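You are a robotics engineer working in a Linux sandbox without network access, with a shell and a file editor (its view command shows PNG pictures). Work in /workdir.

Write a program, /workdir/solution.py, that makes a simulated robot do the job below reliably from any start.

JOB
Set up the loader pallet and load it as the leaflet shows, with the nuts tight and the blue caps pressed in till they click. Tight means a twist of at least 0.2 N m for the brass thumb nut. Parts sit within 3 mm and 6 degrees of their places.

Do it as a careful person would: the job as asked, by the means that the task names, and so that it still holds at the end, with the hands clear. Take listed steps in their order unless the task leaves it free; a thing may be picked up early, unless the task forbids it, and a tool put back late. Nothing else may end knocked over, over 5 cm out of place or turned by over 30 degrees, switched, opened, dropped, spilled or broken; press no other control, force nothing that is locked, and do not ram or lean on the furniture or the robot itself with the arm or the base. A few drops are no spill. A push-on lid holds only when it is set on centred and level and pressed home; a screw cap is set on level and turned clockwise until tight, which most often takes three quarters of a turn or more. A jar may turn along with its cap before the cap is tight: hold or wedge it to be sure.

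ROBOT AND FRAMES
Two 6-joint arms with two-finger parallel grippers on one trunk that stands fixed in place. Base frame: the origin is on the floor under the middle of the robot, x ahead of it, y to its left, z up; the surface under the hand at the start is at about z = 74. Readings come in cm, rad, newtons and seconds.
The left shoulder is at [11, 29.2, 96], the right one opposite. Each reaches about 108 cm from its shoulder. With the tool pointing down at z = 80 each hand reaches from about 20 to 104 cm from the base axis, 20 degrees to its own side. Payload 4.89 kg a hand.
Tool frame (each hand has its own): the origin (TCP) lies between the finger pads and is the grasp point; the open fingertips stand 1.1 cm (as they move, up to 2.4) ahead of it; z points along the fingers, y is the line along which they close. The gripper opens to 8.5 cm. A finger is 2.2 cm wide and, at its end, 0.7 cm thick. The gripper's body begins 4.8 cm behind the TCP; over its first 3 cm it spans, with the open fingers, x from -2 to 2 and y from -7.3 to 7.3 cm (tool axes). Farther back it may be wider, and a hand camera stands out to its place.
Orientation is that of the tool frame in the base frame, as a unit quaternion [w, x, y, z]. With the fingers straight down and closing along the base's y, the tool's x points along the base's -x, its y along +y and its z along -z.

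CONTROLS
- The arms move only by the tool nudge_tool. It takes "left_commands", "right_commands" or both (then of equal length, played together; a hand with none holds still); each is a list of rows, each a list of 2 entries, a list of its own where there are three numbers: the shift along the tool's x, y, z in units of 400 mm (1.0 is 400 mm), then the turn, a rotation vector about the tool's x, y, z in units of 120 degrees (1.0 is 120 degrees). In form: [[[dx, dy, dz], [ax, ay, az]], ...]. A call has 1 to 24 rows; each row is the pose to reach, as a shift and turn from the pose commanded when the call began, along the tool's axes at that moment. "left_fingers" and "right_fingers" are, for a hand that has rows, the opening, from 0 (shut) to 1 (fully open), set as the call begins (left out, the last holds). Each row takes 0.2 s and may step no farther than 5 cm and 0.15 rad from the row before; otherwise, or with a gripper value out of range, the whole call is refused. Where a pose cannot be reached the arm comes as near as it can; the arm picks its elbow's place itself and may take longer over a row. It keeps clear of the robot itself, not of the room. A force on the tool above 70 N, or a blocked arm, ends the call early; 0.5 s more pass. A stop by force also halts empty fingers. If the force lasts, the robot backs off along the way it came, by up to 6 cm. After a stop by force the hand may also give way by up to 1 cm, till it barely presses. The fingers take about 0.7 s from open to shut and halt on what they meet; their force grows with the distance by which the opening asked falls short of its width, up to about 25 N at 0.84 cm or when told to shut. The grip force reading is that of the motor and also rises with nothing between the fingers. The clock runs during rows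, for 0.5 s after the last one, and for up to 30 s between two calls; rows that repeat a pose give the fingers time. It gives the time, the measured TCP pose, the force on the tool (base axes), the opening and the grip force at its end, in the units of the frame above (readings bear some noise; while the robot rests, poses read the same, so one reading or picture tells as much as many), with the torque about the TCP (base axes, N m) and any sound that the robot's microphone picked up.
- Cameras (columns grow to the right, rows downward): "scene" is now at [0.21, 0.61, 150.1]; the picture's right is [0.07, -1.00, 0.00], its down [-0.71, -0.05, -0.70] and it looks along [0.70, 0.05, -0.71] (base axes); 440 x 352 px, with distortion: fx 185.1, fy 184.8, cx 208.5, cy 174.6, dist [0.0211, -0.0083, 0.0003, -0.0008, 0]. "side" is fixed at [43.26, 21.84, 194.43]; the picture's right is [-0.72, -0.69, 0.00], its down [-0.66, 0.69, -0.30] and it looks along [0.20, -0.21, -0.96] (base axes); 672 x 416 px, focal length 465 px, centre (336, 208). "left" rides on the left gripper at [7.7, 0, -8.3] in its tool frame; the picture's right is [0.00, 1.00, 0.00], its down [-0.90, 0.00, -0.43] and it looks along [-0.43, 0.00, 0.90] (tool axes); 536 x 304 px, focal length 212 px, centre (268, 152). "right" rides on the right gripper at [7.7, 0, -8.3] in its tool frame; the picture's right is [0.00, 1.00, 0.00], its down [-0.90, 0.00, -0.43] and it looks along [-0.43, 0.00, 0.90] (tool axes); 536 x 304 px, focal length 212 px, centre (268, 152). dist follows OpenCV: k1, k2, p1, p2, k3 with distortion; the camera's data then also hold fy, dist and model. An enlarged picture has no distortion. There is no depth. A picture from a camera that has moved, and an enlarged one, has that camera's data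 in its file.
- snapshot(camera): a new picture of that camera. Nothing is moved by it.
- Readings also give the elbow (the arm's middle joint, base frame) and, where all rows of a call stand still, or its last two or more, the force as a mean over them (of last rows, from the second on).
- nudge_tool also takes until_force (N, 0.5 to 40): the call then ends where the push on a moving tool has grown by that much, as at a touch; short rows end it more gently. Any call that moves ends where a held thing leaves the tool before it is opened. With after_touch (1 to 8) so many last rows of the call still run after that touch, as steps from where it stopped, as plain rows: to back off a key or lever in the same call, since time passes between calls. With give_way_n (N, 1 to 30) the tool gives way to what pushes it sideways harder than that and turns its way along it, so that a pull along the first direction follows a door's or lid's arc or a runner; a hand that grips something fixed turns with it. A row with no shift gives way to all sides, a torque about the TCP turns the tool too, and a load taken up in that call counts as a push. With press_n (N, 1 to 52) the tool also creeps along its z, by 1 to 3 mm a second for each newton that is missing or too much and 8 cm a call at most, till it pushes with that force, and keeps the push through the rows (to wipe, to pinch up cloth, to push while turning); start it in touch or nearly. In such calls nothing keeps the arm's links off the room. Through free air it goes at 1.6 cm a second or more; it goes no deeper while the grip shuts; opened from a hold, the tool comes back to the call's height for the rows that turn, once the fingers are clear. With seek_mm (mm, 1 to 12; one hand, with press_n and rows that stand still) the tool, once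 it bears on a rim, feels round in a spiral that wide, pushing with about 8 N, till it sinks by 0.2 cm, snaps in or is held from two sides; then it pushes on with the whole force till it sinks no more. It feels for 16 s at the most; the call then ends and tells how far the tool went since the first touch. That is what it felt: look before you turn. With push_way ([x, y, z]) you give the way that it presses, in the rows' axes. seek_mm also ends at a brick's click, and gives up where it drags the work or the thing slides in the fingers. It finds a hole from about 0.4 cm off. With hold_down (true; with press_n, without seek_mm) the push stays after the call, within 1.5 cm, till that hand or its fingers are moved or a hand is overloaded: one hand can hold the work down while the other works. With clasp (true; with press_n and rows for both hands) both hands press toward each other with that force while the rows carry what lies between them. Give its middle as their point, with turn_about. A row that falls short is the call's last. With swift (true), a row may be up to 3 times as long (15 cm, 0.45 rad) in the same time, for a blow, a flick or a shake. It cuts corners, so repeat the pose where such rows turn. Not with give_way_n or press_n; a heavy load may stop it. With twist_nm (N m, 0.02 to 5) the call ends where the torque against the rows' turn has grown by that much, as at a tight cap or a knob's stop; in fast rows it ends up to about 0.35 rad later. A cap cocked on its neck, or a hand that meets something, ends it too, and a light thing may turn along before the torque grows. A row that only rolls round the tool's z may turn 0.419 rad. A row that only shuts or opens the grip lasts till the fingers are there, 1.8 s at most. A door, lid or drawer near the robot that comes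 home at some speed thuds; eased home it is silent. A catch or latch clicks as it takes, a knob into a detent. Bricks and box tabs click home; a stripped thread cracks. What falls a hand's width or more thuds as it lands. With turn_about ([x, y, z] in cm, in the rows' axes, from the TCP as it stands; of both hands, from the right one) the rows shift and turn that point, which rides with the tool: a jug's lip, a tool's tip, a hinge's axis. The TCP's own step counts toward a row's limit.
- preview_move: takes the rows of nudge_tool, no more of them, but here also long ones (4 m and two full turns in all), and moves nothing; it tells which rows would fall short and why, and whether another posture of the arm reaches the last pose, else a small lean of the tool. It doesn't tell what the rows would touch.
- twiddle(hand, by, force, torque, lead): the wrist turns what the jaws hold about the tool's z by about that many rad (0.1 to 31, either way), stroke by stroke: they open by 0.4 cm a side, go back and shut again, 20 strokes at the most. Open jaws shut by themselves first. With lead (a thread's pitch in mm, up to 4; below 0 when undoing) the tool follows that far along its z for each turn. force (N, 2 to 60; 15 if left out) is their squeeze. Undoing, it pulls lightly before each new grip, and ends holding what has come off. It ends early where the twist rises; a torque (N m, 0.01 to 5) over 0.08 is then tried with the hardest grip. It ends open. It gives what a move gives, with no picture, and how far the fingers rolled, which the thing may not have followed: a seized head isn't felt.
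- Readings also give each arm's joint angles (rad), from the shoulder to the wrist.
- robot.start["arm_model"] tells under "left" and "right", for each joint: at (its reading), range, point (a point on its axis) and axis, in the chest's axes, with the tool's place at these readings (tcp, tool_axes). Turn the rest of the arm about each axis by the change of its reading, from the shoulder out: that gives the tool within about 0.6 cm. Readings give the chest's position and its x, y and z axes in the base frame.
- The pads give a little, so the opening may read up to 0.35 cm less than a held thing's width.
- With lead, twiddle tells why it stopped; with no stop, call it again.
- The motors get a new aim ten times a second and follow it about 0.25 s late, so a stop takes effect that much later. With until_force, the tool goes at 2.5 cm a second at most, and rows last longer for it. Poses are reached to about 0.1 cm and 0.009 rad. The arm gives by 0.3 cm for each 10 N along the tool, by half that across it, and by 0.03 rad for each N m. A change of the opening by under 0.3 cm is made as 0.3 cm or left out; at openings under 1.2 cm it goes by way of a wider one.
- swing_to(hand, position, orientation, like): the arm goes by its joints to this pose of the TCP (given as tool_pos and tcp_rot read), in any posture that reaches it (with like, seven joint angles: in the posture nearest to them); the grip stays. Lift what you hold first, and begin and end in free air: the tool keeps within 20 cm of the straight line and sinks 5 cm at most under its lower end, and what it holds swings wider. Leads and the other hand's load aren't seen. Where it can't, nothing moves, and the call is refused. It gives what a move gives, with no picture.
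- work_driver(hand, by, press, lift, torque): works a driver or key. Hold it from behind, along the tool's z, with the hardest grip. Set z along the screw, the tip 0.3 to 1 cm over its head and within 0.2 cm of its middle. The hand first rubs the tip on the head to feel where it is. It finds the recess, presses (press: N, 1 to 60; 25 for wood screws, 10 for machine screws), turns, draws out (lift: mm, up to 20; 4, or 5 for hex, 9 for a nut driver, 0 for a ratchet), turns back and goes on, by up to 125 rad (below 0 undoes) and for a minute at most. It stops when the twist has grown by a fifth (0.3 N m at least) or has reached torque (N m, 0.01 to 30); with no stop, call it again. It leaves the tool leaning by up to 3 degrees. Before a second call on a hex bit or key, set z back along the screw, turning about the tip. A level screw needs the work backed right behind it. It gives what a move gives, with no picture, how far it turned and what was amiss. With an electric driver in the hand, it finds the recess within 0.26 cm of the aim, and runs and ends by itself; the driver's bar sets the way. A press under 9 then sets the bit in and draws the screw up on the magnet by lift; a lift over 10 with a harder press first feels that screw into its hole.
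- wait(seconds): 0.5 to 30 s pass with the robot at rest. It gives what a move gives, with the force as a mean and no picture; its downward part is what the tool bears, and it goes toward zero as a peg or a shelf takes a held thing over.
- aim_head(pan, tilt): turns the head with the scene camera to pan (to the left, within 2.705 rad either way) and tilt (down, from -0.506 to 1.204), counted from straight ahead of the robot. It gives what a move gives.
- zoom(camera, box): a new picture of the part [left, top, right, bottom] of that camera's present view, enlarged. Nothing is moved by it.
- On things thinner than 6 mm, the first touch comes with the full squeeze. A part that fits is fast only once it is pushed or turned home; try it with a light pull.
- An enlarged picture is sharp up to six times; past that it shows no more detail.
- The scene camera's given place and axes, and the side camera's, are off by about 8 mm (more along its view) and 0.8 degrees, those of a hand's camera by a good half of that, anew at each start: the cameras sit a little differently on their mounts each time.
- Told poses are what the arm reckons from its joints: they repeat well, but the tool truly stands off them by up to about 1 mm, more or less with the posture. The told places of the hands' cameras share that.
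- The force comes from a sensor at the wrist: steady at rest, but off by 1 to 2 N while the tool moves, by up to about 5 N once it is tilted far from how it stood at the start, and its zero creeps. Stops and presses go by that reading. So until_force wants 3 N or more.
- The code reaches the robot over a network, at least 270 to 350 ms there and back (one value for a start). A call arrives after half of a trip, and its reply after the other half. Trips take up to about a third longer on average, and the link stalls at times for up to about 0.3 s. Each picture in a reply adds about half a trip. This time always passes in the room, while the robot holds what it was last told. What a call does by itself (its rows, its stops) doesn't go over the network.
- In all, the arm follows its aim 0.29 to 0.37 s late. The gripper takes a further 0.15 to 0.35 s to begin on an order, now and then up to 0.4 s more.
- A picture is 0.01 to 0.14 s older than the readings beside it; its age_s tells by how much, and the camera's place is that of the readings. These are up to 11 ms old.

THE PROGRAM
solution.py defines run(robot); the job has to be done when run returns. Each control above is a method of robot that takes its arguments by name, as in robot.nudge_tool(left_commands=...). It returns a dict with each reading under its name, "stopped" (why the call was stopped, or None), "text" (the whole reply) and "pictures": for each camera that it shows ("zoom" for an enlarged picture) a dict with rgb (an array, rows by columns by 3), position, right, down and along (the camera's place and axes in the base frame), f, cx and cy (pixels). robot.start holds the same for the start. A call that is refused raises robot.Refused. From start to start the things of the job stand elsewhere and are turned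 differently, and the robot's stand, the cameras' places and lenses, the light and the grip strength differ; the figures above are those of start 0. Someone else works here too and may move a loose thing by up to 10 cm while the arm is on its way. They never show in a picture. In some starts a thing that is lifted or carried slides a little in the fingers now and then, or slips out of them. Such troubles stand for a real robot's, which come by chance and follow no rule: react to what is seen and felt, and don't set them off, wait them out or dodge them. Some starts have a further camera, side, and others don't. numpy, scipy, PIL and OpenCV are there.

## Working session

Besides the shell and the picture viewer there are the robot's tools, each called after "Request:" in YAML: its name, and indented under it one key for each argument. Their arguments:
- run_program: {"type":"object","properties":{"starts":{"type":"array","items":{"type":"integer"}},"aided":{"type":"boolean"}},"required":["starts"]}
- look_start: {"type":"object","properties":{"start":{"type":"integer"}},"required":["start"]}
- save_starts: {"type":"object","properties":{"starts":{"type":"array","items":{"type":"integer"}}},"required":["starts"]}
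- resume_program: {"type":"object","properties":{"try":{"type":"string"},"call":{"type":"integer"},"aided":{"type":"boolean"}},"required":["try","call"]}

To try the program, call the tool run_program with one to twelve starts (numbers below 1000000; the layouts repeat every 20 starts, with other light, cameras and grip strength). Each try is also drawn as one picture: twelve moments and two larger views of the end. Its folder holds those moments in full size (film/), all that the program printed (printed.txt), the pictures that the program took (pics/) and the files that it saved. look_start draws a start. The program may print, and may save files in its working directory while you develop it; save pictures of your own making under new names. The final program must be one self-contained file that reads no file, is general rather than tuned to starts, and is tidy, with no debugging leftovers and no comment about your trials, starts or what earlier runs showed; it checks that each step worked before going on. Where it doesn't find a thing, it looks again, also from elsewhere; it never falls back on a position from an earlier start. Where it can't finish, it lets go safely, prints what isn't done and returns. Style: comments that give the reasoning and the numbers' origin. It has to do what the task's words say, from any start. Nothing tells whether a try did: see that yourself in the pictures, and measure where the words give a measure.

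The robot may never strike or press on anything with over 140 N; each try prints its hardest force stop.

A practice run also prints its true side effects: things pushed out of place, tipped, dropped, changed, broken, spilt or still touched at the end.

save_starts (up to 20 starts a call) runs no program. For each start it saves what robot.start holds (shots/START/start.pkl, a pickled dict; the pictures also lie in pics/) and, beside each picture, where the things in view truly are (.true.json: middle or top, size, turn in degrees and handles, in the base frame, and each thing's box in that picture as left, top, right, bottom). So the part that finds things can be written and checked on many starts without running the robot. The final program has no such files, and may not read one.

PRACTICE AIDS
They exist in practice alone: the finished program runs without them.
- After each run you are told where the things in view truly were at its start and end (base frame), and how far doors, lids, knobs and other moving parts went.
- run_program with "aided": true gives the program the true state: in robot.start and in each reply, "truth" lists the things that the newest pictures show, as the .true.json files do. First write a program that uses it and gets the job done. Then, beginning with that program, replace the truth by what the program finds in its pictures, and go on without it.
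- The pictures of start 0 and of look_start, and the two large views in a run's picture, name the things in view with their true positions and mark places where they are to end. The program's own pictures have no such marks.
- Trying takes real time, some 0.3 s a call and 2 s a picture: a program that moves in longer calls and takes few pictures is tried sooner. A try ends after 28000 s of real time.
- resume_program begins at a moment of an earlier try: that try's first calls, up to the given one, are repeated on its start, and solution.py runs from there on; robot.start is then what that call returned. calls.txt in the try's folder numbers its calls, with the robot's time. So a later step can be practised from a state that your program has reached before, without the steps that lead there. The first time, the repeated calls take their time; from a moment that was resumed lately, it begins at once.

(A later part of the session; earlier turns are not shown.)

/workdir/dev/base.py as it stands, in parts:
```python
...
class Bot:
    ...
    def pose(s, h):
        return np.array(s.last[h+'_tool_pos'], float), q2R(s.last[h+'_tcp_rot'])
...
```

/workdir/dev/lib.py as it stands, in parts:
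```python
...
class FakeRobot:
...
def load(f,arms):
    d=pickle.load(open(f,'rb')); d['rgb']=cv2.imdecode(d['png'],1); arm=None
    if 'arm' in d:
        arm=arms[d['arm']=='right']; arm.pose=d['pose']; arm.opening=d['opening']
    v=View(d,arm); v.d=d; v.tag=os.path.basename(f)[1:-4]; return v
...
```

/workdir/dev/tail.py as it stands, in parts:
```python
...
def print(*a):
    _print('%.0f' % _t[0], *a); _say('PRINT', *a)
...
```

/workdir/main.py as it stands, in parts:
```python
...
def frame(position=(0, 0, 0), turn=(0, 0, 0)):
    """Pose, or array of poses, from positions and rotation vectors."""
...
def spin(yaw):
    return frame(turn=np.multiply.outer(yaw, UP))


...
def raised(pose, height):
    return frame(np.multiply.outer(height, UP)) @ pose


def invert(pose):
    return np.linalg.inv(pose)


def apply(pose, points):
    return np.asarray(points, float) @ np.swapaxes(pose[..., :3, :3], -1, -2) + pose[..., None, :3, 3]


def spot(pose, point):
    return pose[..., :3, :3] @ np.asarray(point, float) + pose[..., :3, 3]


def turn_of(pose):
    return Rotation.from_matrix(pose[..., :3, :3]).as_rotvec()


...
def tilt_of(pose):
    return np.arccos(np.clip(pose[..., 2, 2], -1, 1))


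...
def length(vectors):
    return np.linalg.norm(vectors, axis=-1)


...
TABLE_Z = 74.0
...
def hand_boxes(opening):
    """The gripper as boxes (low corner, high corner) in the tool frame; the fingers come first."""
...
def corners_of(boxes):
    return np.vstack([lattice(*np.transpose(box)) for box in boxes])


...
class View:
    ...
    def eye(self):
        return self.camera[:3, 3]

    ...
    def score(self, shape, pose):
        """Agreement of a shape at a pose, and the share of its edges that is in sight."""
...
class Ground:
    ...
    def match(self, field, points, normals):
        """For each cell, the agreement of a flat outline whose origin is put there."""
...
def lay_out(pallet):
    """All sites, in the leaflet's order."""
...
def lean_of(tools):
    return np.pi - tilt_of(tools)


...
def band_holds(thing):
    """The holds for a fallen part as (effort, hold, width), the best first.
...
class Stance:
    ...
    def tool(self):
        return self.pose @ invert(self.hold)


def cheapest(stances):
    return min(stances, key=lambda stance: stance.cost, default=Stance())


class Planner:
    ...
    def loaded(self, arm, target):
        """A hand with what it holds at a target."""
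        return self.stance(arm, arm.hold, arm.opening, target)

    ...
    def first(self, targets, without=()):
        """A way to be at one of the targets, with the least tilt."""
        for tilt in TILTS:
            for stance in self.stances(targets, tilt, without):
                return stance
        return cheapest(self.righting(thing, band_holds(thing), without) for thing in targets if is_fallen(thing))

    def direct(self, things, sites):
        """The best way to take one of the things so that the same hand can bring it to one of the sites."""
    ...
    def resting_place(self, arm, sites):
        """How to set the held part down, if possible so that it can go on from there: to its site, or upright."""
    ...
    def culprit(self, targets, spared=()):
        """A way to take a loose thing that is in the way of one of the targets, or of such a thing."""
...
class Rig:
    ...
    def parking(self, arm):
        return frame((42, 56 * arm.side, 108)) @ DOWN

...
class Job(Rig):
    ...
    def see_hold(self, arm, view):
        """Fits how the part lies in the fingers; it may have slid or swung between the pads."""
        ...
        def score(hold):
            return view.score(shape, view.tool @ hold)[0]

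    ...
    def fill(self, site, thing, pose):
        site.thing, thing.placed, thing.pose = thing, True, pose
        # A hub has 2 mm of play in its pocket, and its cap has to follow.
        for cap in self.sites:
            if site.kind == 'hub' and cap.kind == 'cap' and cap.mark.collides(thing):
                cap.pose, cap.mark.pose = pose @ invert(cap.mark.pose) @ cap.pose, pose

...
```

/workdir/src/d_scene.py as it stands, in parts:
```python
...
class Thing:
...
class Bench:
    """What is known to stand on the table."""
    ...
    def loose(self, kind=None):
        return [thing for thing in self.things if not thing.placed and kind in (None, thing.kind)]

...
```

```bash
cd /workdir; cat src/h_job.py
```

```text
# --------------------------------------------------------------------- job

PITCH = 0.125         # of the studs, M8
NUT_PERCH = 0.7       # a nut rests this high over the plate before it is turned
TIGHT = 0.2           # N m, from the job
TOUCH = 4.0           # N; the reading wanders by up to 2 N in a move
SEATED = 0.25         # a part that ends higher than this may stand on something
FASTENED = ('nut', 'cap')


class Job(Rig):
    def __init__(self, robot):
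        super().__init__(robot)
        self.sites, self.planner = [], None
        self.strayed = []     # parts that have to be found again
        self.stance = None    # the last one that a hand went to
        self.searches = 0     # in a row without a find

    # ---- seeing a part in the fingers and at its site

    def see_hold(self, arm, view):
        """Fits how the part lies in the fingers; it may have slid or swung between the pads."""
        shape, pivot, is_plate = arm.held.shape, invert(arm.hold)[:3, 3], arm.held.kind == 'plate'

        def fitted(start, spread, reach):
            spread = [*spread, 0.1 if is_plate else FIXED]
            x = fit([view], shape, lambda x: [invert(arm.mount) @ varied(start, x, pivot)], spread, reach)
            return varied(start, x, pivot)

        def score(hold):
            return view.score(shape, view.tool @ hold)[0]

        if is_plate:
            swings = lattice([0], [0], [0, 0.4, 0.8], [0], span(0.3, 0.03), span(0.21, 0.03))
            tries = [view.search(shape, view.tool @ varied(arm.hold, swings, pivot), 0.45)]
        else:
            slides = [lattice(span(1, 0.2), [0], np.arange(-0.6, 2.5, 0.2), [0], [pitch], [0])
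                      for pitch in span(MOST_TILT.get(arm.held.kind, np.pi), np.pi / 16)]
            tries = [view.search(shape, view.tool @ varied(arm.hold, slide, shape.middle), 0.25) for slide in slides]
        likeliest = [invert(view.tool) @ pose for pose, _ in sorted(tries, key=lambda found: -found[1])[:3]]
        near, *far = (fitted(start, [0.5, 0.1, 0.5, 0.03, 0.1], 0.5) for start in [arm.hold, *likeliest])
        # The camera tells a slide along the fingers poorly from one across them, so
        # each freer fit has to be clearly better than the one before.
        hold = near if is_plate else fitted(arm.hold, [0.3, 0.1, FIXED, FIXED, FIXED], 0.3)
        if score(near) > score(hold) + 0.1:
            hold = near
        if max(map(score, far)) > max(score(hold), score(near), 0.3) + 0.1:
            hold = max(far, key=score)
        arm.hold = hold

    def unhidden(self, view, site):
        """The view without the parts that stand round a site or hang over it."""
        around = [thing for thing in self.bench.things if thing.kind not in ('plate', 'spacer')
                  and length(thing.pose[:2, 3] - site.pose[:2, 3]) > 1]
        return view.without(around + ([view.arm.load] if view.arm.held else []))

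    def see_site(self, view, site):
        """Where a site is in this view.  Part and mark share the camera's errors, so these cancel."""
        view, mark = self.unhidden(view, site), site.mark
        turn = 0.005 if mark.shape.radius > 5 else FIXED
        pose = refine([view], mark.shape, mark.pose, [0.15, 0.15, FIXED, FIXED, FIXED, turn], 0.3)
        if view.score(mark.shape, pose)[0] < 0.4:
            return site.pose
        return pose @ invert(mark.pose) @ site.pose

    def see_placed(self, view, site):
        """The pose of the part that sits at a site, or None."""
        view = self.unhidden(view, site)
        pose = settle([view], site.kind, site.pose)
        return pose if view.score(SHAPES[site.kind], pose)[0] > 0.35 and site.seats(pose) else None

    def confirm(self, site, view):
        """Checks that a part sits at its site, in this view or else in a closer one; gives its pose."""
        thing, pose = site.thing, self.see_placed(view, site)
        if pose is None:
            arm = self.face(thing.middle, 24, obstacles=self.bench.obstacles([thing]))
            pose = self.see_placed(arm.view(thing.points, 3), site) if arm else None
        if pose is None:
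            site.thing, site.fault, thing.placed = None, None, False
            raise Lost(thing, 'does not show at its site')
        return pose

    def inspect(self):
        """Looks over the pallet for parts that have left their sites.  Spacers lie hidden; nuts and caps are fast."""
        arm = self.face(self.bench.at(0, 0, 2), 36)
        if arm:
            view = arm.view(self.bench.pallet.points, 2)
            for site in self.sites:
                if site.thing and site.kind not in ('spacer', *FASTENED):
                    self.confirm(site, view)

    # ---- taking and letting go

    def hover(self, stance):
        """Goes over a stance, high enough for the camera to see past the fingers and their load."""
        arm, target, self.stance = stance.arm, stance.target, stance
        height = 8 if not arm.held else (target.depth if isinstance(target, Site) else 0) + 3.5
        opening = None if arm.held else stance.opening
        self.travel(arm, self.aloft(arm, raised(stance.tool, height), opening or arm.opening), opening)

    def is_over(self, stance):
        """Whether the hand can go straight down to the stance."""
        arm = stance.arm
        above = arm.drawn_in(raised(stance.tool, arm.aim[2, 3] - stance.tool[2, 3]))
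        return length(above[:3, 3] - arm.aim[:3, 3]) < 1.5 and angle_between(above, arm.aim) < 0.12

    def pick(self, take):
        arm, thing = take.arm, take.target
        for _ in range(3):
            self.hover(take)
            thing.quality = 0    # this view comes last and is the nearest
            Survey(arm.view(), self.bench).update()
            if thing not in self.bench.things:
                raise Lost(thing, 'has gone from its place')
            take = self.planner.likewise(take, thing)
            if not take:
                return
            if self.is_over(take):
                break
        else:
            raise Lost(thing, 'does not show where it stands')
        if abs(arm.opening - take.opening) > 0.3:
            arm.grip(take.opening)
        if arm.feel(take.tool, TOUCH, 0.5):
            if arm.pose[2, 3] > take.tool[2, 3] + 0.3:
                self.planner.failed.append(take.tool)
                raise Lost(thing, 'is not where the fingers went down')
            arm.rise(0.2)    # that was the table
        arm.grip(0)
        if abs(arm.opening - take.width) > 0.3:
            arm.grip(take.opening)
            self.planner.failed.append(take.tool)
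            raise Lost(thing, 'was missed by the fingers')
        self.bench.things.remove(thing)
        arm.held, arm.hold, thing.failures = thing, take.hold.copy(), 0
        arm.hold[[0, 2], 3] = (invert(arm.pose) @ take.pose)[[0, 2], 3]    # along y the pads centre it
        arm.rise(3)

    def let_go(self, arm, opening):
        thing = arm.release()
        self.bench.things.append(thing)
        arm.grip(opening)
        return thing

    def set_aside(self, arm, sites):
        """Puts the held part down on a free spot, as nearly upright as the hold allows."""
        thing, origin, stance = arm.held, arm.held.middle, self.planner.resting_place(arm, sites)
        if stance:
            self.hover(stance)
            view = arm.view()
            self.see_hold(arm, view)
            Survey(view, self.bench).update()
            stance = self.planner.loaded(arm, stance.target)
        if not stance:
            raise Trouble(f'there is no room to put down a {thing.kind}')
        if not self.is_over(stance):
            self.hover(stance)
        if not arm.feel(raised(stance.tool, 1), TOUCH, 0.5):
            arm.feel(raised(stance.tool, -0.2), TOUCH, 0.2)
        thing.failures += 1
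        # If it stops early at one spot after another, the part hangs lower than is thought.
        if arm.pose[2, 3] > stance.tool[2, 3] + 0.6 and thing.failures < 5:
            self.bench.surface[self.bench.ground.cells(stance.target.points)] = OTHER
            raise Trouble(f'something is in the way under a {thing.kind}')
        settles = thing.kind != 'plate' and tilt_of(stance.pose) > 0.05
        self.let_go(arm, stance.opening + settles)
        thing.pose, thing.shifted = stance.pose, True
        arm.rise(3)
        if settles:
            self.strayed.append(thing)
        elif thing.kind == 'plate':
            self.look(origin, 30)    # it may have hidden something

    # ---- fitting

    def insert(self, arm, site, pose):
        """Lowers the held part into its site; tells whether it has gone in."""
        def gap():
            return arm.load.pose[2, 3] - pose[2, 3] - perch

        perch = {'nut': NUT_PERCH, 'cap': 0.11}.get(site.kind, 0)   # a cap stands proud till it is pressed
        goal = pose @ invert(arm.hold)
        if not arm.feel(raised(goal, site.depth + 0.5), TOUCH, 0.5):
            arm.feel(raised(goal, perch - 0.15), TOUCH + 1, 0.2)
        # A nut on the stud's rim is hardly higher than one on its middle, so it always feels round.
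        if site.kind == 'nut' or SEATED < gap() < site.depth + 0.3:
            arm.press(8, seek_mm=3 if site.kind == 'nut' else 4)
            if gap() > SEATED:
                arm.feel(raised(arm.aim, -gap() - 0.15), TOUCH + 1, 0.2)
        # A part on a rim is a whole depth too high; under half of that it has only slid in the fingers.
        return abs(gap()) < {'nut': 0.35, 'plate': 0.35}.get(site.kind, site.depth / 2)

    def holds_fast(self, arm):
        """A light pull, less than a hub weighs."""
        start = arm.pose
        arm.glide(start)
        before = arm.force[2]
        arm.glide(raised(start, 0.22))
        fast = arm.force[2] < before - 2.5
        arm.glide(start)
        return fast

    def click_in(self, arm):
        """A cap clicks at about 19 N."""
        arm.heard = ''
        for force in (28, 42):
            arm.press(force, 8)
            if 'snap' in arm.heard or 'click' in arm.heard:
                return True
        return self.holds_fast(arm)

    def screw(self, arm, axis, angle, step, **options):
        """Turns the hand clockwise about an upright axis, sinking with the thread; gives the angle gone."""
        start, before = arm.aim, arm.posture(arm.pose)[1]
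        angles = np.linspace(0, angle, int(np.ceil(abs(angle) / step)) + 1)[1:]
        rows = frame(axis - np.outer(np.maximum(angles, 0) * PITCH / (2 * np.pi), UP)) @ spin(-angles) @ frame(-axis) @ start
        for part in np.array_split(rows, (len(rows) - 1) // ROWS + 1):
            stopped = arm.send(part, **options)['stopped']
            if stopped:
                break
        return before - arm.posture(arm.pose)[1], stopped

    def start_nut(self, arm):
        """The first stroke, which takes the thread; tells whether it did."""
        self.screw(arm, arm.load.pose[:3, 3], FIRST_STROKE, ROW_TURN)
        return self.holds_fast(arm)

    def tighten(self, arm, site, axis, opening):
        """Spins a started nut down stroke by stroke, then measures the twist in small steps."""
        end, hold = ROLL_LIMIT - 0.15, ideal_hold('nut', 0)
        for _ in range(14):    # twice as many as the thread takes
            upright = frame(axis) @ spin(yaw_of(arm.aim @ DOWN)) @ invert(hold)
            arm.glide(upright)
            self.screw(arm, axis, arm.posture(upright)[1] - end, ROW_ROLL)
            zero = arm.twist
            arm.grip(0)
            if abs(arm.opening - GRIPS['nut'][0]) > 0.3:
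                arm.grip(opening)
                return False
            near = axis[2] - site.pose[2, 3] < 0.2
            gone, stopped = self.screw(arm, axis, 2 * end - 0.4, ROW_ROLL / (2 if near else 1), twist_nm=0.12)
            axis = axis - gone * PITCH / (2 * np.pi) * UP
            twists = [0]
            while stopped and len(twists) < 16 and max(twists) < 1.5 * TIGHT:
                self.screw(arm, axis, 0.04, 0.04)
                twists.append(arm.twist - zero)
            arm.grip(opening)
            if max(twists) > 1.2 * TIGHT:
                return True
        return False

    def fill(self, site, thing, pose):
        site.thing, thing.placed, thing.pose = thing, True, pose
        # A hub has 2 mm of play in its pocket, and its cap has to follow.
        for cap in self.sites:
            if site.kind == 'hub' and cap.kind == 'cap' and cap.mark.collides(thing):
                cap.pose, cap.mark.pose = pose @ invert(cap.mark.pose) @ cap.pose, pose

    def place(self, put):
        arm, site, thing = put.arm, put.target, put.arm.held
        thing.failures += 1
        for _ in range(3):
            self.hover(put)
            view = arm.view(np.vstack([arm.load.points, Thing(site.kind, site.pose).points]), 4)
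            self.see_hold(arm, view)
            put = self.planner.loaded(arm, site)
            if not put:
                return
            if self.is_over(put):
                break
        else:
            raise Trouble(f'a {site.kind} keeps moving in the fingers')
        if not self.insert(arm, site, self.see_site(view, site) @ invert(site.pose) @ put.pose):
            raise Trouble(f'a {site.kind} did not go in')
        if site.kind == 'cap' and not self.click_in(arm):
            raise Trouble('a cap did not click')
        if site.kind == 'nut' and not self.start_nut(arm):
            raise Trouble('a nut did not take the thread')
        opening = GRIPS['nut'][0] + 1.0 if site.kind == 'nut' else put.opening
        axis = self.let_go(arm, opening).pose[:3, 3]
        self.fill(site, thing, site.pose)
        if site.kind == 'nut':
            site.fault = 'is not tight'
            if self.tighten(arm, site, axis, opening):
                site.fault = None
        arm.rise(3)
        # The twist and the click have proved a nut and a cap; the others are looked at.
        if site.fault or site.kind not in FASTENED:
            self.travel(arm, self.aloft(arm, raised(put.tool, 8), arm.opening))
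            self.fill(site, thing, self.confirm(site, arm.view(thing.points, 3)))

    # ---- the order of work

    def recover(self, thing):
        """Looks for a part round the place where it was last known."""
        if thing in self.bench.things:
            self.bench.things.remove(thing)
        for offset in [(0, 0), *ring_of(14, 4)]:
            if self.seek(thing.kind, np.r_[thing.middle[:2] + offset, TABLE_Z]) or not self.bench.lacks(thing.kind):
                return

    def search(self, kind):
        """Looks for a part all over the table from other places, then under the plates."""
        self.searches += 1
        if self.searches > 5:
            raise Stuck(f'a {kind} is not to be found')
        plates = [plate for plate in self.bench.loose('plate') if not plate.shifted]
        if plates and self.searches > 1:
            # Spacers and nuts are laid out on the left, so the plate there is the likelier one.
            take = self.planner.first([max(plates, key=lambda plate: plate.pose[1, 3])])
            if take:
                return self.pick(take)
        for arm in self.arms:
            for target in self.survey_spots(arm, 9 * (-1) ** self.searches):
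                if self.seek(kind, target, slant=0.1 * self.searches):
                    return

    def step(self, sites):
        """One thing to do for these sites, which are all of the kind that is due."""
        kind, planner = sites[0].kind, self.planner
        for arm in self.arms:
            if arm.held:
                baffled = arm.held.failures >= 2    # a fresh grip may help, or something is amiss on the pallet
                ready = arm.held.kind == kind and not is_fallen(arm.held) and not baffled
                put = cheapest(planner.loaded(arm, site) for site in sites if ready)
                if put:
                    return self.place(put)
                self.set_aside(arm, sites)
                return self.inspect() if baffled else None
        if self.strayed:
            self.recover(self.strayed[-1])
            self.strayed.pop()
            return
        things = self.bench.loose(kind)
        if not things:
            return self.search(kind)
        self.searches = 0
        for site, thing in itertools.product(sites, things):
            if kind not in FASTENED and site.seats(thing.pose):    # it has fallen into place
                return self.fill(site, thing, thing.pose)
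        take = planner.direct(things, sites)
        if not take:
            # It goes by way of a free spot, unless something else has to move first.
            take = planner.first(things)
            if not (take and planner.first(sites, [take.target])):
                take = planner.culprit(sites if take else things)
        if not take:
            raise Stuck(f'no {kind} can be brought to its site')
        self.pick(take)

    def work(self):
        """Goes on step by step.  The 20 parts take two steps each; the rest is for mishaps."""
        troubles = 0
        for _ in range(160):
            self.stance = None
            try:
                if not self.sites:
                    self.prepare()
                    self.sites, self.planner = lay_out(self.bench.pallet.pose), Planner(self.bench, self.arms)
                waiting = [site for site in self.sites if not site.thing]
                if not waiting:
                    return self.inspect()
                self.step([site for site in waiting if site.kind == waiting[0].kind])
            except (Trouble, self.robot.Refused) as trouble:
                print(trouble)
                troubles += 1
                if troubles > (25 if self.sites else 2):
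                    raise Stuck('too much has gone wrong')
                if isinstance(trouble, Lost):
                    self.strayed.append(trouble.thing)
                elif self.stance:
                    self.planner.failed.append(self.stance.tool)
        raise Stuck('the work does not get on')

    def lower(self, arm):
        """Lets go of a part for which no spot was found, once it bears on whatever is beneath."""
        arm.feel(raised(arm.aim, TABLE_Z - arm.load.points[:, 2].min() - 0.5), TOUCH, 0.5)
        self.let_go(arm, arm.opening + 1.5)
        arm.rise(3)

    def withdraw(self):
        """Puts down whatever is held and takes the hands clear, whichever of that can be done."""
        for arm in self.arms if self.bench else ():
            for action in (lambda: arm.held and self.set_aside(arm, []), lambda: arm.held and self.lower(arm),
                           lambda: self.park(arm)):
                try:
                    action()
                except (Trouble, self.robot.Refused) as trouble:
                    print(trouble)

    def report(self):
        left = [f'a {site.kind} {site.fault or "is not in place"}' for site in self.sites if site.fault or not site.thing]
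        if not self.sites:
            left = ['nothing has been fitted']
        print('not done: ' + '; '.join(left) if left else 'done')


def run(robot):
    job = Job(robot)
    try:
        job.work()
    except Stuck as reason:
        print('giving up:', reason)
    finally:
        job.withdraw()
        job.report()
```

```bash
cd /workdir; cat dev/lib.py; cat dev/show.py; cat dev/t12.py; ls runs | tail -15; ls runs/015_start20 | head -80; cat /tmp/p1.py
```

```text
import pickle,glob,time,json,os,sys
exec(open('/workdir/main.py').read())
from PIL import Image
np.set_printoptions(suppress=True,precision=2,linewidth=220)
class FakeRobot:
    def __init__(s,n): s.start=pickle.load(open(f'/workdir/shots/{n%20}/start.pkl','rb'))
def load(f,arms):
    d=pickle.load(open(f,'rb')); d['rgb']=cv2.imdecode(d['png'],1); arm=None
    if 'arm' in d:
        arm=arms[d['arm']=='right']; arm.pose=d['pose']; arm.opening=d['opening']
    v=View(d,arm); v.d=d; v.tag=os.path.basename(f)[1:-4]; return v
def overlay(v,items,scale=1,rot=True):
    im=cv2.resize(v.image.clip(0,255).astype(np.uint8),None,fx=scale,fy=scale,interpolation=cv2.INTER_CUBIC)
    for k,(kind,pose,*col) in enumerate(items):
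        rel=v.relative(pose); p,d,_=v.edges(SHAPES[kind],rel)
        for x,y in (v.pixels(apply(rel,p))*scale).astype(int): im[y,x]=col[0] if col else (0,255,0)
    return np.ascontiguousarray(im[::-1,::-1] if rot and v.arm else im)
def mont(ims,cols,out='/tmp/a.png',labels=None):
    H=max(i.shape[0] for i in ims); W=max(i.shape[1] for i in ims); m=np.zeros((H*((len(ims)-1)//cols+1),W*cols,3),np.uint8)
    for k,i in enumerate(ims):
        y,x=k//cols*H,k%cols*W; m[y:y+i.shape[0],x:x+i.shape[1]]=i
        if labels: cv2.putText(m,str(labels[k]),(x+3,y+12),0,0.42,(255,0,255))
    Image.fromarray(m).save(out)
def truth(s): return json.load(open(f'/workdir/shots/{s%20}/pics/000_scene.true.json'))['things']
KIND={'cast blank':'blank','finished hub':'hub','pocket plate':'plate','brass thumb nut':'nut','yellow lot marker':'marker','plate spacer':'spacer'}
def dataset(d):
    s=int(d.split('start')[1].strip('/')); r=FakeRobot(s); A=[Arm(r,'left'),Arm(r,'right')]
    vs=[load(f,A) for f in sorted(glob.glob(f'/workdir/runs/{d}/v*.pkl'))]
    c=pickle.load(open(f'/workdir/runs/{d}/cal.pk','rb'))
    for a,(m,P) in zip(A,c): a.mount=m; a.pallet=P
    return s,A,vs
SETS='012_start0 013_start1 013_start2 013_start5 013_start6 013_start7 013_start8 013_start9 013_start11 013_start12 013_start13 012_start15 013_start16 013_start19'.split()
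def mapimg(B,T=(),scale=1.6):
    im=np.array([(40,40,40),(150,160,170),(200,140,60),(200,60,60)],np.uint8)[B.surface]
    im=cv2.resize(im,None,fx=scale,fy=scale,interpolation=cv2.INTER_NEAREST)
    C=dict(plate=(255,255,255),spacer=(0,255,255),nut=(255,255,0),cap=(0,0,255),hub=(0,255,0),blank=(255,0,255),marker=(255,128,0))
    for t in [B.pallet]+B.furniture+B.things:
        for x,y in ((t.points[:,:2]-B.ground.low)/B.ground.step*scale).astype(int):
            if 0<=y<im.shape[0] and 0<=x<im.shape[1]: im[y,x]=C.get(t.kind,(0,0,0))
    return np.ascontiguousarray(im.transpose(1,0,2)[::-1,::-1])
def bench_of(d):
    s=int(d.split('start')[1].strip('/')); r=FakeRobot(s); A=[Arm(r,'left'),Arm(r,'right')]
    c=pickle.load(open(f'/workdir/runs/{d}/cal.pk','rb'))
    B=Bench(c[0][1],[Thing(k,p,True) for k,p in pickle.load(open(f'/workdir/runs/{d}/furn.pk','rb'))])
    M,B.surface=pickle.load(open(f'/workdir/runs/{d}/map.pk','rb')); B.things=[Thing(k,p,False,q) for k,p,q in M]
    return s,A,B
from lib import *
d=sys.argv[1]; pat=sys.argv[2]; cols=int(sys.argv[3]) if len(sys.argv)>3 else 4
s=int(d.split('start')[1].strip('/')); r=FakeRobot(s); A=[Arm(r,'left'),Arm(r,'right')]
import re
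vs=[load(f,A) for f in sorted(glob.glob(f'/workdir/runs/{d}/v*.pkl')) if re.search(pat,os.path.basename(f))]
mont([overlay(v,[]) for v in vs],cols,labels=[v.tag for v in vs])
from lib import *
ims=[]
for d,n in (('015_start36','101'),('015_start36','106'),('015_start36','107'),('015_start28','10[01]')):
    s=int(d.split('start')[1]); r=FakeRobot(s); A=[Arm(r,'left'),Arm(r,'right')]
    for f in sorted(glob.glob(f'/workdir/runs/{d}/v{n}_place.pkl'))[-1:]:
        v=load(f,A); v.arm.mount=v.d['mount']
        it=[(v.d['held'],v.tool@v.d['hold'])] if v.d['held'] else []
        ims.append(overlay(v,it,1.4,rot=False)); print(f,v.focal,v.d['held'])
mont(ims,2)
013_start6
013_start7
013_start8
013_start9
014_start3
015_start20
015_start21
015_start24
015_start27
015_start28
015_start30
015_start34
015_start36
015_start37
015_start38
calls.txt
film
film.png
moves.txt
pics
printed.txt
solution.py
state039.pk
state040.pk
state042.pk
state043.pk
state045.pk
state046.pk
state047.pk
state049.pk
state050.pk
state052.pk
state053.pk
state055.pk
state056.pk
state058.pk
state059.pk
state061.pk
state062.pk
state064.pk
state065.pk
state067.pk
state068.pk
state069.pk
state070.pk
state071.pk
state072.pk
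state073.pk
state074.pk
state075.pk
state076.pk
state077.pk
state078.pk
state079.pk
state080.pk
state081.pk
state083.pk
state084.pk
state086.pk
state087.pk
v000_find_bench.pkl
v001_calibration_views.pkl
v002_calibration_views.pkl
v003_calibration_views.pkl
v004_calibration_views.pkl
v005_calibration_views.pkl
v006_calibration_views.pkl
v007_calibration_views.pkl
v008_calibration_views.pkl
v009_calibration_views.pkl
v010_look.pkl
v011_look.pkl
v012_look.pkl
v013_look.pkl
v014_look.pkl
v015_look.pkl
v016_look.pkl
v017_look.pkl
v018_look.pkl
v019_look.pkl
v020_calibration_views.pkl
v021_calibration_views.pkl
v022_calibration_views.pkl
v023_calibration_views.pkl
v024_calibration_views.pkl
v025_calibration_views.pkl
v026_calibration_views.pkl
v027_calibration_views.pkl
v028_calibration_views.pkl
v029_look.pkl
v030_look.pkl
v031_look.pkl
v032_look.pkl
v033_look.pkl
v034_look.pkl
import re
def sub(f, a, b, n=1):
    p='/workdir/src/'+f; s=open(p).read()
    assert s.count(a)>=1, (f,a[:60])
    assert n!=1 or s.count(a)==1, (f,a[:60],s.count(a))
    open(p,'w').write(s.replace(a,b))
```

```bash
cd /workdir/dev; cat > t20.py <<'E'
from lib import *
import re
out=[]
for d in sys.argv[1:]:
    s=int(d.split('start')[1]); r=FakeRobot(s); J=Job(r); A=J.arms
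    for f in sorted(glob.glob(f'/workdir/runs/{d}/v*_place.pkl')+glob.glob(f'/workdir/runs/{d}/v*_set_aside.pkl')):
        v=load(f,A); a=v.arm
        if not v.d.get('held'): continue
        a.mount=v.d['mount']; a.held=Thing(v.d['held'],np.eye(4)); a.hold=old=v.d['hold']
        t=time.time(); J.see_hold(a,v); t=time.time()-t
        piv=invert(old)[:3,3]
        dd=np.r_[spot(a.hold,piv)-spot(old,piv),np.degrees(turn_of(a.hold@invert(old)))]
        print(d,v.tag,a.held.kind,dd,np.round([v.score(a.held.shape,v.tool@h)[0] for h in (old,a.hold)],2),'%.1fs'%t,flush=True)
E
export OMP_NUM_THREADS=1
(python3 t20.py 015_start20 015_start24 015_start27 015_start28 015_start30 > /tmp/h1.txt 2>&1 &) ; python3 t20.py 015_start21 015_start34 015_start36 015_start37 015_start38 > /tmp/h2.txt 2>&1; sleep 20; wc -l /tmp/h?.txt; cat /tmp/h1.txt /tmp/h2.txt | python3 -c "
import sys,re,numpy as np
T={}
for l in sys.stdin:
    m=re.match(r'(\S+) (\S+) (\S+) \[(.*?)\] \[(.*?)\] (\S+)s',l)
    if not m: print(l,end=''); continue
    d=np.array(m[4].split(),float); T.setdefault(m[3],[]).append(float(m[6]))
    if abs(d[:3]).max()>0.25 or abs(d[3:]).max()>4 or float(m[5].split()[1])<0.45: print(l,end='')
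print({k:np.mean(v) for k,v in T.items()})
"
```

```text
  107 /tmp/h1.txt
  125 /tmp/h2.txt
  232 total
015_start20 068_place nut [ -0.73   0.01   4.59   0.   177.24  -0.21] [0.24 0.53] 0.4s
015_start20 069_place nut [ -1.02  -0.     5.08   0.   177.46   0.01] [0.38 0.55] 0.4s
015_start20 070_place nut [ -1.28   0.01   5.15  -0.   176.27   0.06] [0.32 0.49] 0.4s
015_start20 071_place nut [-0.03  0.01 -0.   -0.   -0.   -0.  ] [0.39 0.37] 0.4s
015_start20 072_place nut [-0.06 -0.   -0.   -0.   -0.   -0.  ] [0.29 0.36] 0.4s
015_start20 073_place nut [-0.02 -0.   -0.   -0.   -0.   -0.  ] [0.36 0.35] 0.4s
015_start20 074_place nut [  -0.78   -0.      4.72    0.01 -175.11   -0.11] [0.29 0.53] 0.4s
015_start20 075_place nut [ -1.13  -0.01   4.54   0.   179.9   -0.1 ] [0.34 0.62] 0.4s
015_start20 076_place nut [  -1.11   -0.02    4.71    0.01 -174.55   -0.07] [0.22 0.56] 0.4s
015_start20 077_place nut [ -1.61  -0.03   5.08   0.   179.49  -0.01] [0.23 0.59] 0.4s
015_start20 078_place nut [ -1.46   0.     5.12   0.   178.35  -0.25] [0.33 0.54] 0.4s
015_start20 079_place nut [ -1.68   0.01   5.08  -0.   175.77  -0.  ] [0.34 0.54] 0.4s
015_start20 080_place nut [ -1.76   0.     4.98   0.   176.14  -0.13] [0.24 0.52] 0.4s
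015_start20 081_place nut [ 0.26 -0.   -0.31 -0.07 -2.85  0.  ] [0.31 0.45] 0.4s
015_start24 087_place cap [-0.27 -0.01  0.33 -0.38  2.12  0.  ] [0.59 0.75] 0.4s
015_start30 052_place plate [ 0.02  0.    0.31  0.27  0.25 -0.22] [0.52 0.86] 0.3s
015_start21 058_place plate [  0.31   0.07   0.65   0.63 -11.75  -5.07] [0.11 0.52] 0.3s
015_start21 123_set_aside blank [-0.07 -0.01  2.09  0.21  0.81 -0.  ] [0.2  0.65] 0.8s
015_start21 124_set_aside blank [ 0.02 -0.    2.1  -0.14  0.32  0.  ] [0.16 0.64] 0.7s
015_start21 125_set_aside blank [ 0.03 -0.01  2.09 -0.05 -0.14  0.  ] [0.18 0.66] 0.8s
015_start21 126_set_aside blank [ 0.03 -0.    2.11 -0.19 -0.78 -0.  ] [0.16 0.61] 0.8s
015_start21 127_set_aside blank [ 0.03 -0.    2.09  0.05  0.46  0.  ] [0.15 0.65] 0.8s
015_start21 128_set_aside blank [ 0.04  0.    2.32 -0.    0.45 -0.  ] [0.17 0.68] 0.7s
015_start21 129_set_aside blank [ 0.06 -0.    2.33  0.09  0.35  0.  ] [0.13 0.62] 0.8s
015_start36 106_place marker [-0.33 -0.02  0.09 -0.41  3.14  0.  ] [0.68 0.79] 0.3s
015_start38 052_place plate [ 0.    0.03  0.59  1.09 -0.15 -0.49] [0.33 0.83] 0.3s
015_start38 095_place blank [ 0.03 -0.    0.26 -0.09 -0.33 -0.  ] [0.27 0.59] 0.6s
{'spacer': np.float64(0.32), 'plate': np.float64(0.26521739130434785), 'nut': np.float64(0.44259259259259265), 'hub': np.float64(0.7083333333333334), 'cap': np.float64(0.4875), 'blank': np.float64(0.7296296296296296), 'marker': np.float64(0.3615384615384615)}
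```

```bash
cd /workdir/dev; cat >> lib.py <<'E'
def job_of(d,n=None):
    s=int(d.split('start')[1]); r=FakeRobot(s); J=Job(r)
    fs=sorted(glob.glob(f'/workdir/runs/{d}/state*.pk')); f=fs[0] if n is None else [x for x in fs if int(x[-6:-3])<=n][-1]
    st=pickle.load(open(f,'rb'))
    B=J.bench=Bench(st['pallet'],[Thing(k,p,True) for k,p in st['furniture']]); B.surface=st['surface']
    B.things=[Thing(*t) for t in st['things']]
    for a,m in zip(J.arms,st['mounts']): a.mount=m; a.aim=a.pose=J.parking(a)
    J.sites,J.planner=lay_out(B.pallet.pose),Planner(B,J.arms)
    for t in B.things:
        if t.placed:
            si=min((x for x in J.sites if x.kind==t.kind),key=lambda x:length(x.pose[:3,3]-t.pose[:3,3])); si.thing=t
    return J
def att(p): return '%s tilt %.0f dir %.0f' % (p[:3, 3].round(2), np.degrees(tilt_of(p)), np.degrees(np.arctan2(p[1, 2], p[0, 2])))
E
cat > t21.py <<'E'
from lib import *
# plan the whole job on paper, from the first state of each run
for d in sys.argv[1:]:
    J=job_of(d); B,P=J.bench,J.planner; log=[]; t0=time.time()
    for it in range(60):
        waiting=[s for s in J.sites if not s.thing]
        if not waiting: break
        sites=[s for s in waiting if s.kind==waiting[0].kind]; kind=sites[0].kind
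        things=B.loose(kind)
        if not things: log.append('NO '+kind); sites[0].thing=1; continue
        take=P.direct(things,sites); how='d'
        if not take:
            take=P.first(things); how='v'
            if not (take and P.first(sites,[take.target])): take=P.culprit(sites if take else things); how='c'
        if not take: log.append('STUCK '+kind); break
        a,t=take.arm,take.target; B.things.remove(t); a.held,a.hold,a.opening=t,take.hold,take.width; a.aim=a.pose=raised(take.tool,3)
        put=cheapest(P.loaded(a,s) for s in sites if t.kind==kind)
        if put: J.fill(put.target,t,put.target.pose); log.append('%s%s:%s%.0f'%(how,a.name[0],t.kind,np.degrees(lean_of(take.tool))))
        else:
            put=P.resting_place(a,sites); log.append('[%s%s:%s aside %s]'%(how,a.name[0],t.kind,put and put.pose[:3,3].round(0)))
            if not put: break
            t.pose=put.pose; t.shifted=True
        B.things.append(t); a.held=None; a.aim=a.pose=raised(put.tool,3)
    print(d,'%.0fs'%(time.time()-t0),' '.join(log),flush=True)
E
export OMP_NUM_THREADS=1
(python3 t21.py 015_start20 015_start24 015_start27 015_start28 015_start30 > /tmp/h1.txt 2>&1 &) ; python3 t21.py 015_start21 015_start34 015_start36 015_start37 015_start38 > /tmp/h2.txt 2>&1; sleep 10; cat /tmp/h?.txt
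```

```text
015_start20 4s dl:spacer0 dl:spacer0 [cl:plate aside [80.  0. 75.]] dl:spacer0 NO spacer dl:plate0 dr:plate0 dl:nut0 dl:nut0 dl:nut0 [vl:nut aside [ 72. -27.  74.]] dr:nut0 dr:hub0 dr:hub0 dr:hub11 dr:cap0 dr:cap0 dr:cap11 dl:blank0 dl:blank0 dl:blank11 dr:marker0
015_start24 6s dl:spacer0 dl:spacer0 dl:spacer0 dl:spacer0 dr:plate0 dl:plate1 dl:nut0 dl:nut0 dl:nut0 [vl:nut aside [ 70. -31.  74.]] dr:nut0 dr:hub0 dr:hub0 dr:hub0 dr:cap0 dr:cap0 dr:cap0 dl:blank0 dl:blank0 dl:blank0 dr:marker0
015_start27 4s dr:spacer0 dl:spacer0 dl:spacer0 NO spacer dr:plate0 dl:plate0 dl:nut0 dl:nut0 dr:nut0 dr:nut0 dr:hub0 dr:hub0 dr:hub0 dr:cap0 dr:cap0 dr:cap0 dl:blank0 dl:blank0 dl:blank0 dr:marker0
015_start28 4s dl:spacer0 dl:spacer0 dr:spacer11 dl:spacer11 dr:plate1 dl:plate4 dr:nut0 dl:nut0 dl:nut0 [vl:nut aside [61. -2. 74.]] dr:nut0 dr:hub0 dr:hub0 dr:hub0 dr:cap0 dr:cap0 dr:cap0 dl:blank0 dl:blank0 dl:blank0 dr:marker0
015_start30 5s dl:spacer0 dl:spacer0 dl:spacer0 dl:spacer0 dr:plate1 dl:plate1 dl:nut0 dl:nut0 dl:nut0 dl:nut0 dr:hub0 dr:hub0 dr:hub0 dr:cap0 dr:cap0 dr:cap0 dl:blank0 dl:blank0 dl:blank0 dr:marker0
015_start21 5s dl:spacer0 dl:spacer0 dl:spacer0 dl:spacer0 dr:plate0 dl:plate3 dl:nut0 dl:nut0 dl:nut0 dl:nut0 dr:hub0 dr:hub0 dr:hub0 dr:cap0 dr:cap0 dr:cap0 dl:blank0 dl:blank0 dl:blank0 dr:marker0
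015_start34 5s dl:spacer0 dl:spacer0 dl:spacer0 dl:spacer0 dl:plate12 dr:plate1 dl:nut0 dl:nut0 dl:nut0 dl:nut0 dr:hub0 dr:hub0 dr:hub0 dr:cap0 dr:cap0 dr:cap0 dl:blank0 dl:blank0 dl:blank0 dr:marker0
015_start36 7s dl:spacer0 dl:spacer0 dr:spacer0 dr:spacer0 dr:plate1 dr:plate4 dl:nut0 dl:nut0 dr:nut0 dl:nut0 dr:hub0 dr:hub0 dr:hub0 dr:cap0 dr:cap0 dr:cap0 dr:blank0 dl:blank0 dr:blank0 dr:marker0
015_start37 5s dl:spacer0 dl:spacer0 dl:spacer0 dl:spacer11 dr:plate11 dl:plate0 dl:nut0 dl:nut0 dl:nut0 [vl:nut aside [ 59. -32.  74.]] dr:nut0 dr:hub0 dr:hub0 dr:hub0 dr:cap0 dr:cap0 dr:cap0 dl:blank0 dl:blank0 dl:blank0 dr:marker0
015_start38 5s dl:spacer0 dl:spacer0 dl:spacer0 dl:spacer0 dr:plate0 dl:plate0 dl:nut0 dl:nut0 dl:nut0 dl:nut0 dr:hub0 dr:hub0 dr:hub0 dr:cap0 dr:cap0 dr:cap0 dl:blank0 dl:blank0 dl:blank0 dr:marker0
```

```bash
cd /workdir/dev; cat > t22.py <<'E'
from lib import *
# righting on paper
rng=np.random.default_rng(int(sys.argv[2]))
d=sys.argv[1]
CASES=[('spacer',90),('nut',180),('nut',90),('nut',110),('cap',180),('cap',115),('cap',68),('cap',122),('hub',180),('hub',112),('hub',70),('blank',180),('blank',113),('blank',70),('marker',90),('marker',78)]
for kind,tilt in CASES:
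    J=job_of(d); B,P=J.bench,J.planner; log=[]; t0=time.time()
    t=B.loose(kind)[0]; B.things.remove(t)
    pose=frame(t.pose[:3,3])@spin(rng.uniform(0,6.28))@frame(turn=(0,np.radians(tilt),0))@spin(np.pi/2)@frame(-t.shape.middle)
    t.pose=raised(pose,TABLE_Z-apply(pose,t.shape.skin)[:,2].min()); B.things.append(t)
    sites=[s for s in J.sites if s.kind==kind]
    for it in range(5):
        take=P.first([t]) or P.culprit([t])
        if not take: log.append('STUCK holds %d'%len(band_holds(t))); break
        a,u=take.arm,take.target; B.things.remove(u); a.held,a.hold,a.opening=u,take.hold,take.width; a.aim=a.pose=raised(take.tool,3)
        put=P.resting_place(a,sites)
        log.append('[%s %s w%.1f lean %.0f tip %.2f -> %s]'%(a.name[0],u.kind,take.width,np.degrees(lean_of(take.tool)),apply(take.tool,corners_of(hand_boxes(take.width)[:6]))[:,2].min()-TABLE_Z,put and 'tilt %.0f lean %.0f at %s'%(np.degrees(tilt_of(put.pose)),np.degrees(lean_of(put.tool)),put.pose[:2,3].round(0))))
        if not put: break
        u.pose=put.pose; B.things.append(u); a.held=None; a.aim=a.pose=raised(put.tool,3)
        if u is t and tilt_of(t.pose)<0.6: break
    print(kind,tilt,'%.0fs'%(time.time()-t0),' '.join(log),flush=True)
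E
export OMP_NUM_THREADS=1
(timeout 550 python3 t22.py 015_start20 1 > /tmp/h1.txt 2>&1 &) ; timeout 550 python3 t22.py 015_start37 2 > /tmp/h2.txt 2>&1; sleep 10; cat /tmp/h?.txt
```

```text
spacer 90 1s [l spacer w2.0 lean 28 tip 0.22 -> tilt 29 lean 34 at [ 71. -27.]]
nut 180 3s [l nut w2.7 lean 0 tip 0.25 -> tilt 180 lean 0 at [75. 28.]] [l nut w2.7 lean 0 tip 0.25 -> tilt 180 lean 0 at [73. 35.]] [l nut w2.7 lean 0 tip 0.25 -> tilt 180 lean 0 at [75. 28.]] [l nut w2.7 lean 0 tip 0.25 -> tilt 180 lean 0 at [57.  8.]] [l nut w2.7 lean 0 tip 0.25 -> tilt 180 lean 0 at [75. 28.]]
nut 90 1s [r nut w2.7 lean 34 tip 0.33 -> tilt 20 lean 36 at [ 73. -30.]]
nut 110 1s [r nut w2.7 lean 55 tip 0.26 -> tilt 20 lean 35 at [ 73. -30.]]
cap 180 2s [r cap w3.0 lean 48 tip 0.29 -> tilt 105 lean 27 at [ 72. -28.]] [r cap w3.0 lean 41 tip 0.36 -> tilt 20 lean 44 at [75. 28.]]
cap 115 1s [r cap w3.0 lean 41 tip 0.45 -> tilt 20 lean 54 at [75. 28.]]
cap 68 1s [r cap w3.0 lean 41 tip 0.32 -> tilt 0 lean 27 at [75. 28.]]
cap 122 2s [r cap w3.0 lean 7 tip 0.80 -> tilt 66 lean 49 at [75. 27.]] [l cap w3.0 lean 48 tip 0.25 -> tilt 0 lean 18 at [ 73. -30.]]
hub 180 2s [r hub w6.6 lean 41 tip 2.92 -> tilt 90 lean 49 at [74. 28.]] [l hub w6.6 lean 34 tip 2.02 -> tilt 0 lean 56 at [82. 56.]]
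hub 112 2s [r hub w6.6 lean 0 tip 2.39 -> tilt 66 lean 46 at [72. 30.]] [l hub w6.6 lean 41 tip 1.98 -> tilt 0 lean 25 at [82. 56.]]
hub 70 1s [r hub w6.6 lean 21 tip 2.08 -> tilt 0 lean 49 at [74. 32.]]
blank 180 2s [l blank w6.7 lean 41 tip 2.92 -> tilt 90 lean 49 at [72. 34.]] [l blank w6.7 lean 41 tip 2.02 -> tilt 0 lean 49 at [ 74. -32.]]
blank 113 4s [l blank w6.7 lean 48 tip 1.90 -> tilt 10 lean 57 at [ 74. -31.]]
blank 70 1s [l blank w6.7 lean 55 tip 1.91 -> tilt 0 lean 15 at [74. 32.]]
marker 90 0s [r marker w2.4 lean 41 tip 0.23 -> tilt 20 lean 29 at [ 73. -31.]]
marker 78 0s [r marker w2.4 lean 34 tip 0.29 -> tilt 20 lean 24 at [ 73. -31.]]
spacer 90 1s [l spacer w2.0 lean 28 tip 0.22 -> tilt 29 lean 34 at [ 71. -32.]]
nut 180 4s [l nut w2.7 lean 0 tip 0.25 -> tilt 180 lean 0 at [93. 25.]] [l nut w2.7 lean 0 tip 0.25 -> tilt 180 lean 0 at [93. 25.]] [l nut w2.7 lean 0 tip 0.25 -> tilt 180 lean 0 at [93. 25.]] [l nut w2.7 lean 0 tip 0.25 -> tilt 180 lean 0 at [93. 25.]] [l nut w2.7 lean 0 tip 0.25 -> tilt 180 lean 0 at [93. 25.]]
nut 90 2s [l nut w2.7 lean 21 tip 0.50 -> tilt 29 lean 41 at [ 92. -20.]]
nut 110 3s [l nut w2.7 lean 7 tip 0.82 -> tilt 66 lean 51 at [91.  2.]] [r nut w2.7 lean 28 tip 0.24 -> tilt 20 lean 18 at [ 90. -30.]]
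cap 180 22s [r cap w3.0 lean 48 tip 0.29 -> tilt 105 lean 27 at [ 91. -31.]] [r cap w3.0 lean 55 tip 0.27 -> tilt 10 lean 40 at [ 98. -34.]]
cap 115 2s [r cap w3.0 lean 0 tip 0.90 -> tilt 66 lean 49 at [ 92. -27.]] [r cap w3.0 lean 34 tip 0.37 -> tilt 0 lean 32 at [ 95. -36.]]
cap 68 5s [r cap w3.0 lean 48 tip 0.27 -> tilt 0 lean 20 at [89.  5.]]
cap 122 2s [r cap w3.0 lean 21 tip 0.57 -> tilt 66 lean 35 at [ 92. -27.]] [r cap w3.0 lean 34 tip 0.37 -> tilt 0 lean 32 at [ 95. -36.]]
hub 180 9s [r hub w6.6 lean 55 tip 2.89 -> tilt 90 lean 35 at [ 92. -30.]] [r hub w6.6 lean 21 tip 2.16 -> tilt 20 lean 50 at [ 69. -50.]]
hub 112 1s [r hub w6.6 lean 55 tip 1.83 -> tilt 10 lean 49 at [ 91. -32.]]
hub 70 7s [r hub w6.6 lean 21 tip 2.08 -> tilt 0 lean 49 at [ 94. -35.]]
blank 180 3s [l blank w6.7 lean 41 tip 2.92 -> tilt 90 lean 49 at [74. 51.]] [l blank w6.7 lean 41 tip 2.02 -> tilt 0 lean 49 at [94. 27.]]
blank 113 4s [l blank w6.7 lean 48 tip 1.90 -> tilt 10 lean 57 at [ 92. -15.]]
blank 70 3s [l blank w6.7 lean 28 tip 2.06 -> tilt 0 lean 42 at [ 91. -12.]]
marker 90 0s [r marker w2.4 lean 34 tip 0.32 -> tilt 20 lean 36 at [ 91. -32.]]
marker 78 0s [r marker w2.4 lean 34 tip 0.29 -> tilt 20 lean 24 at [ 91. -32.]]
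```

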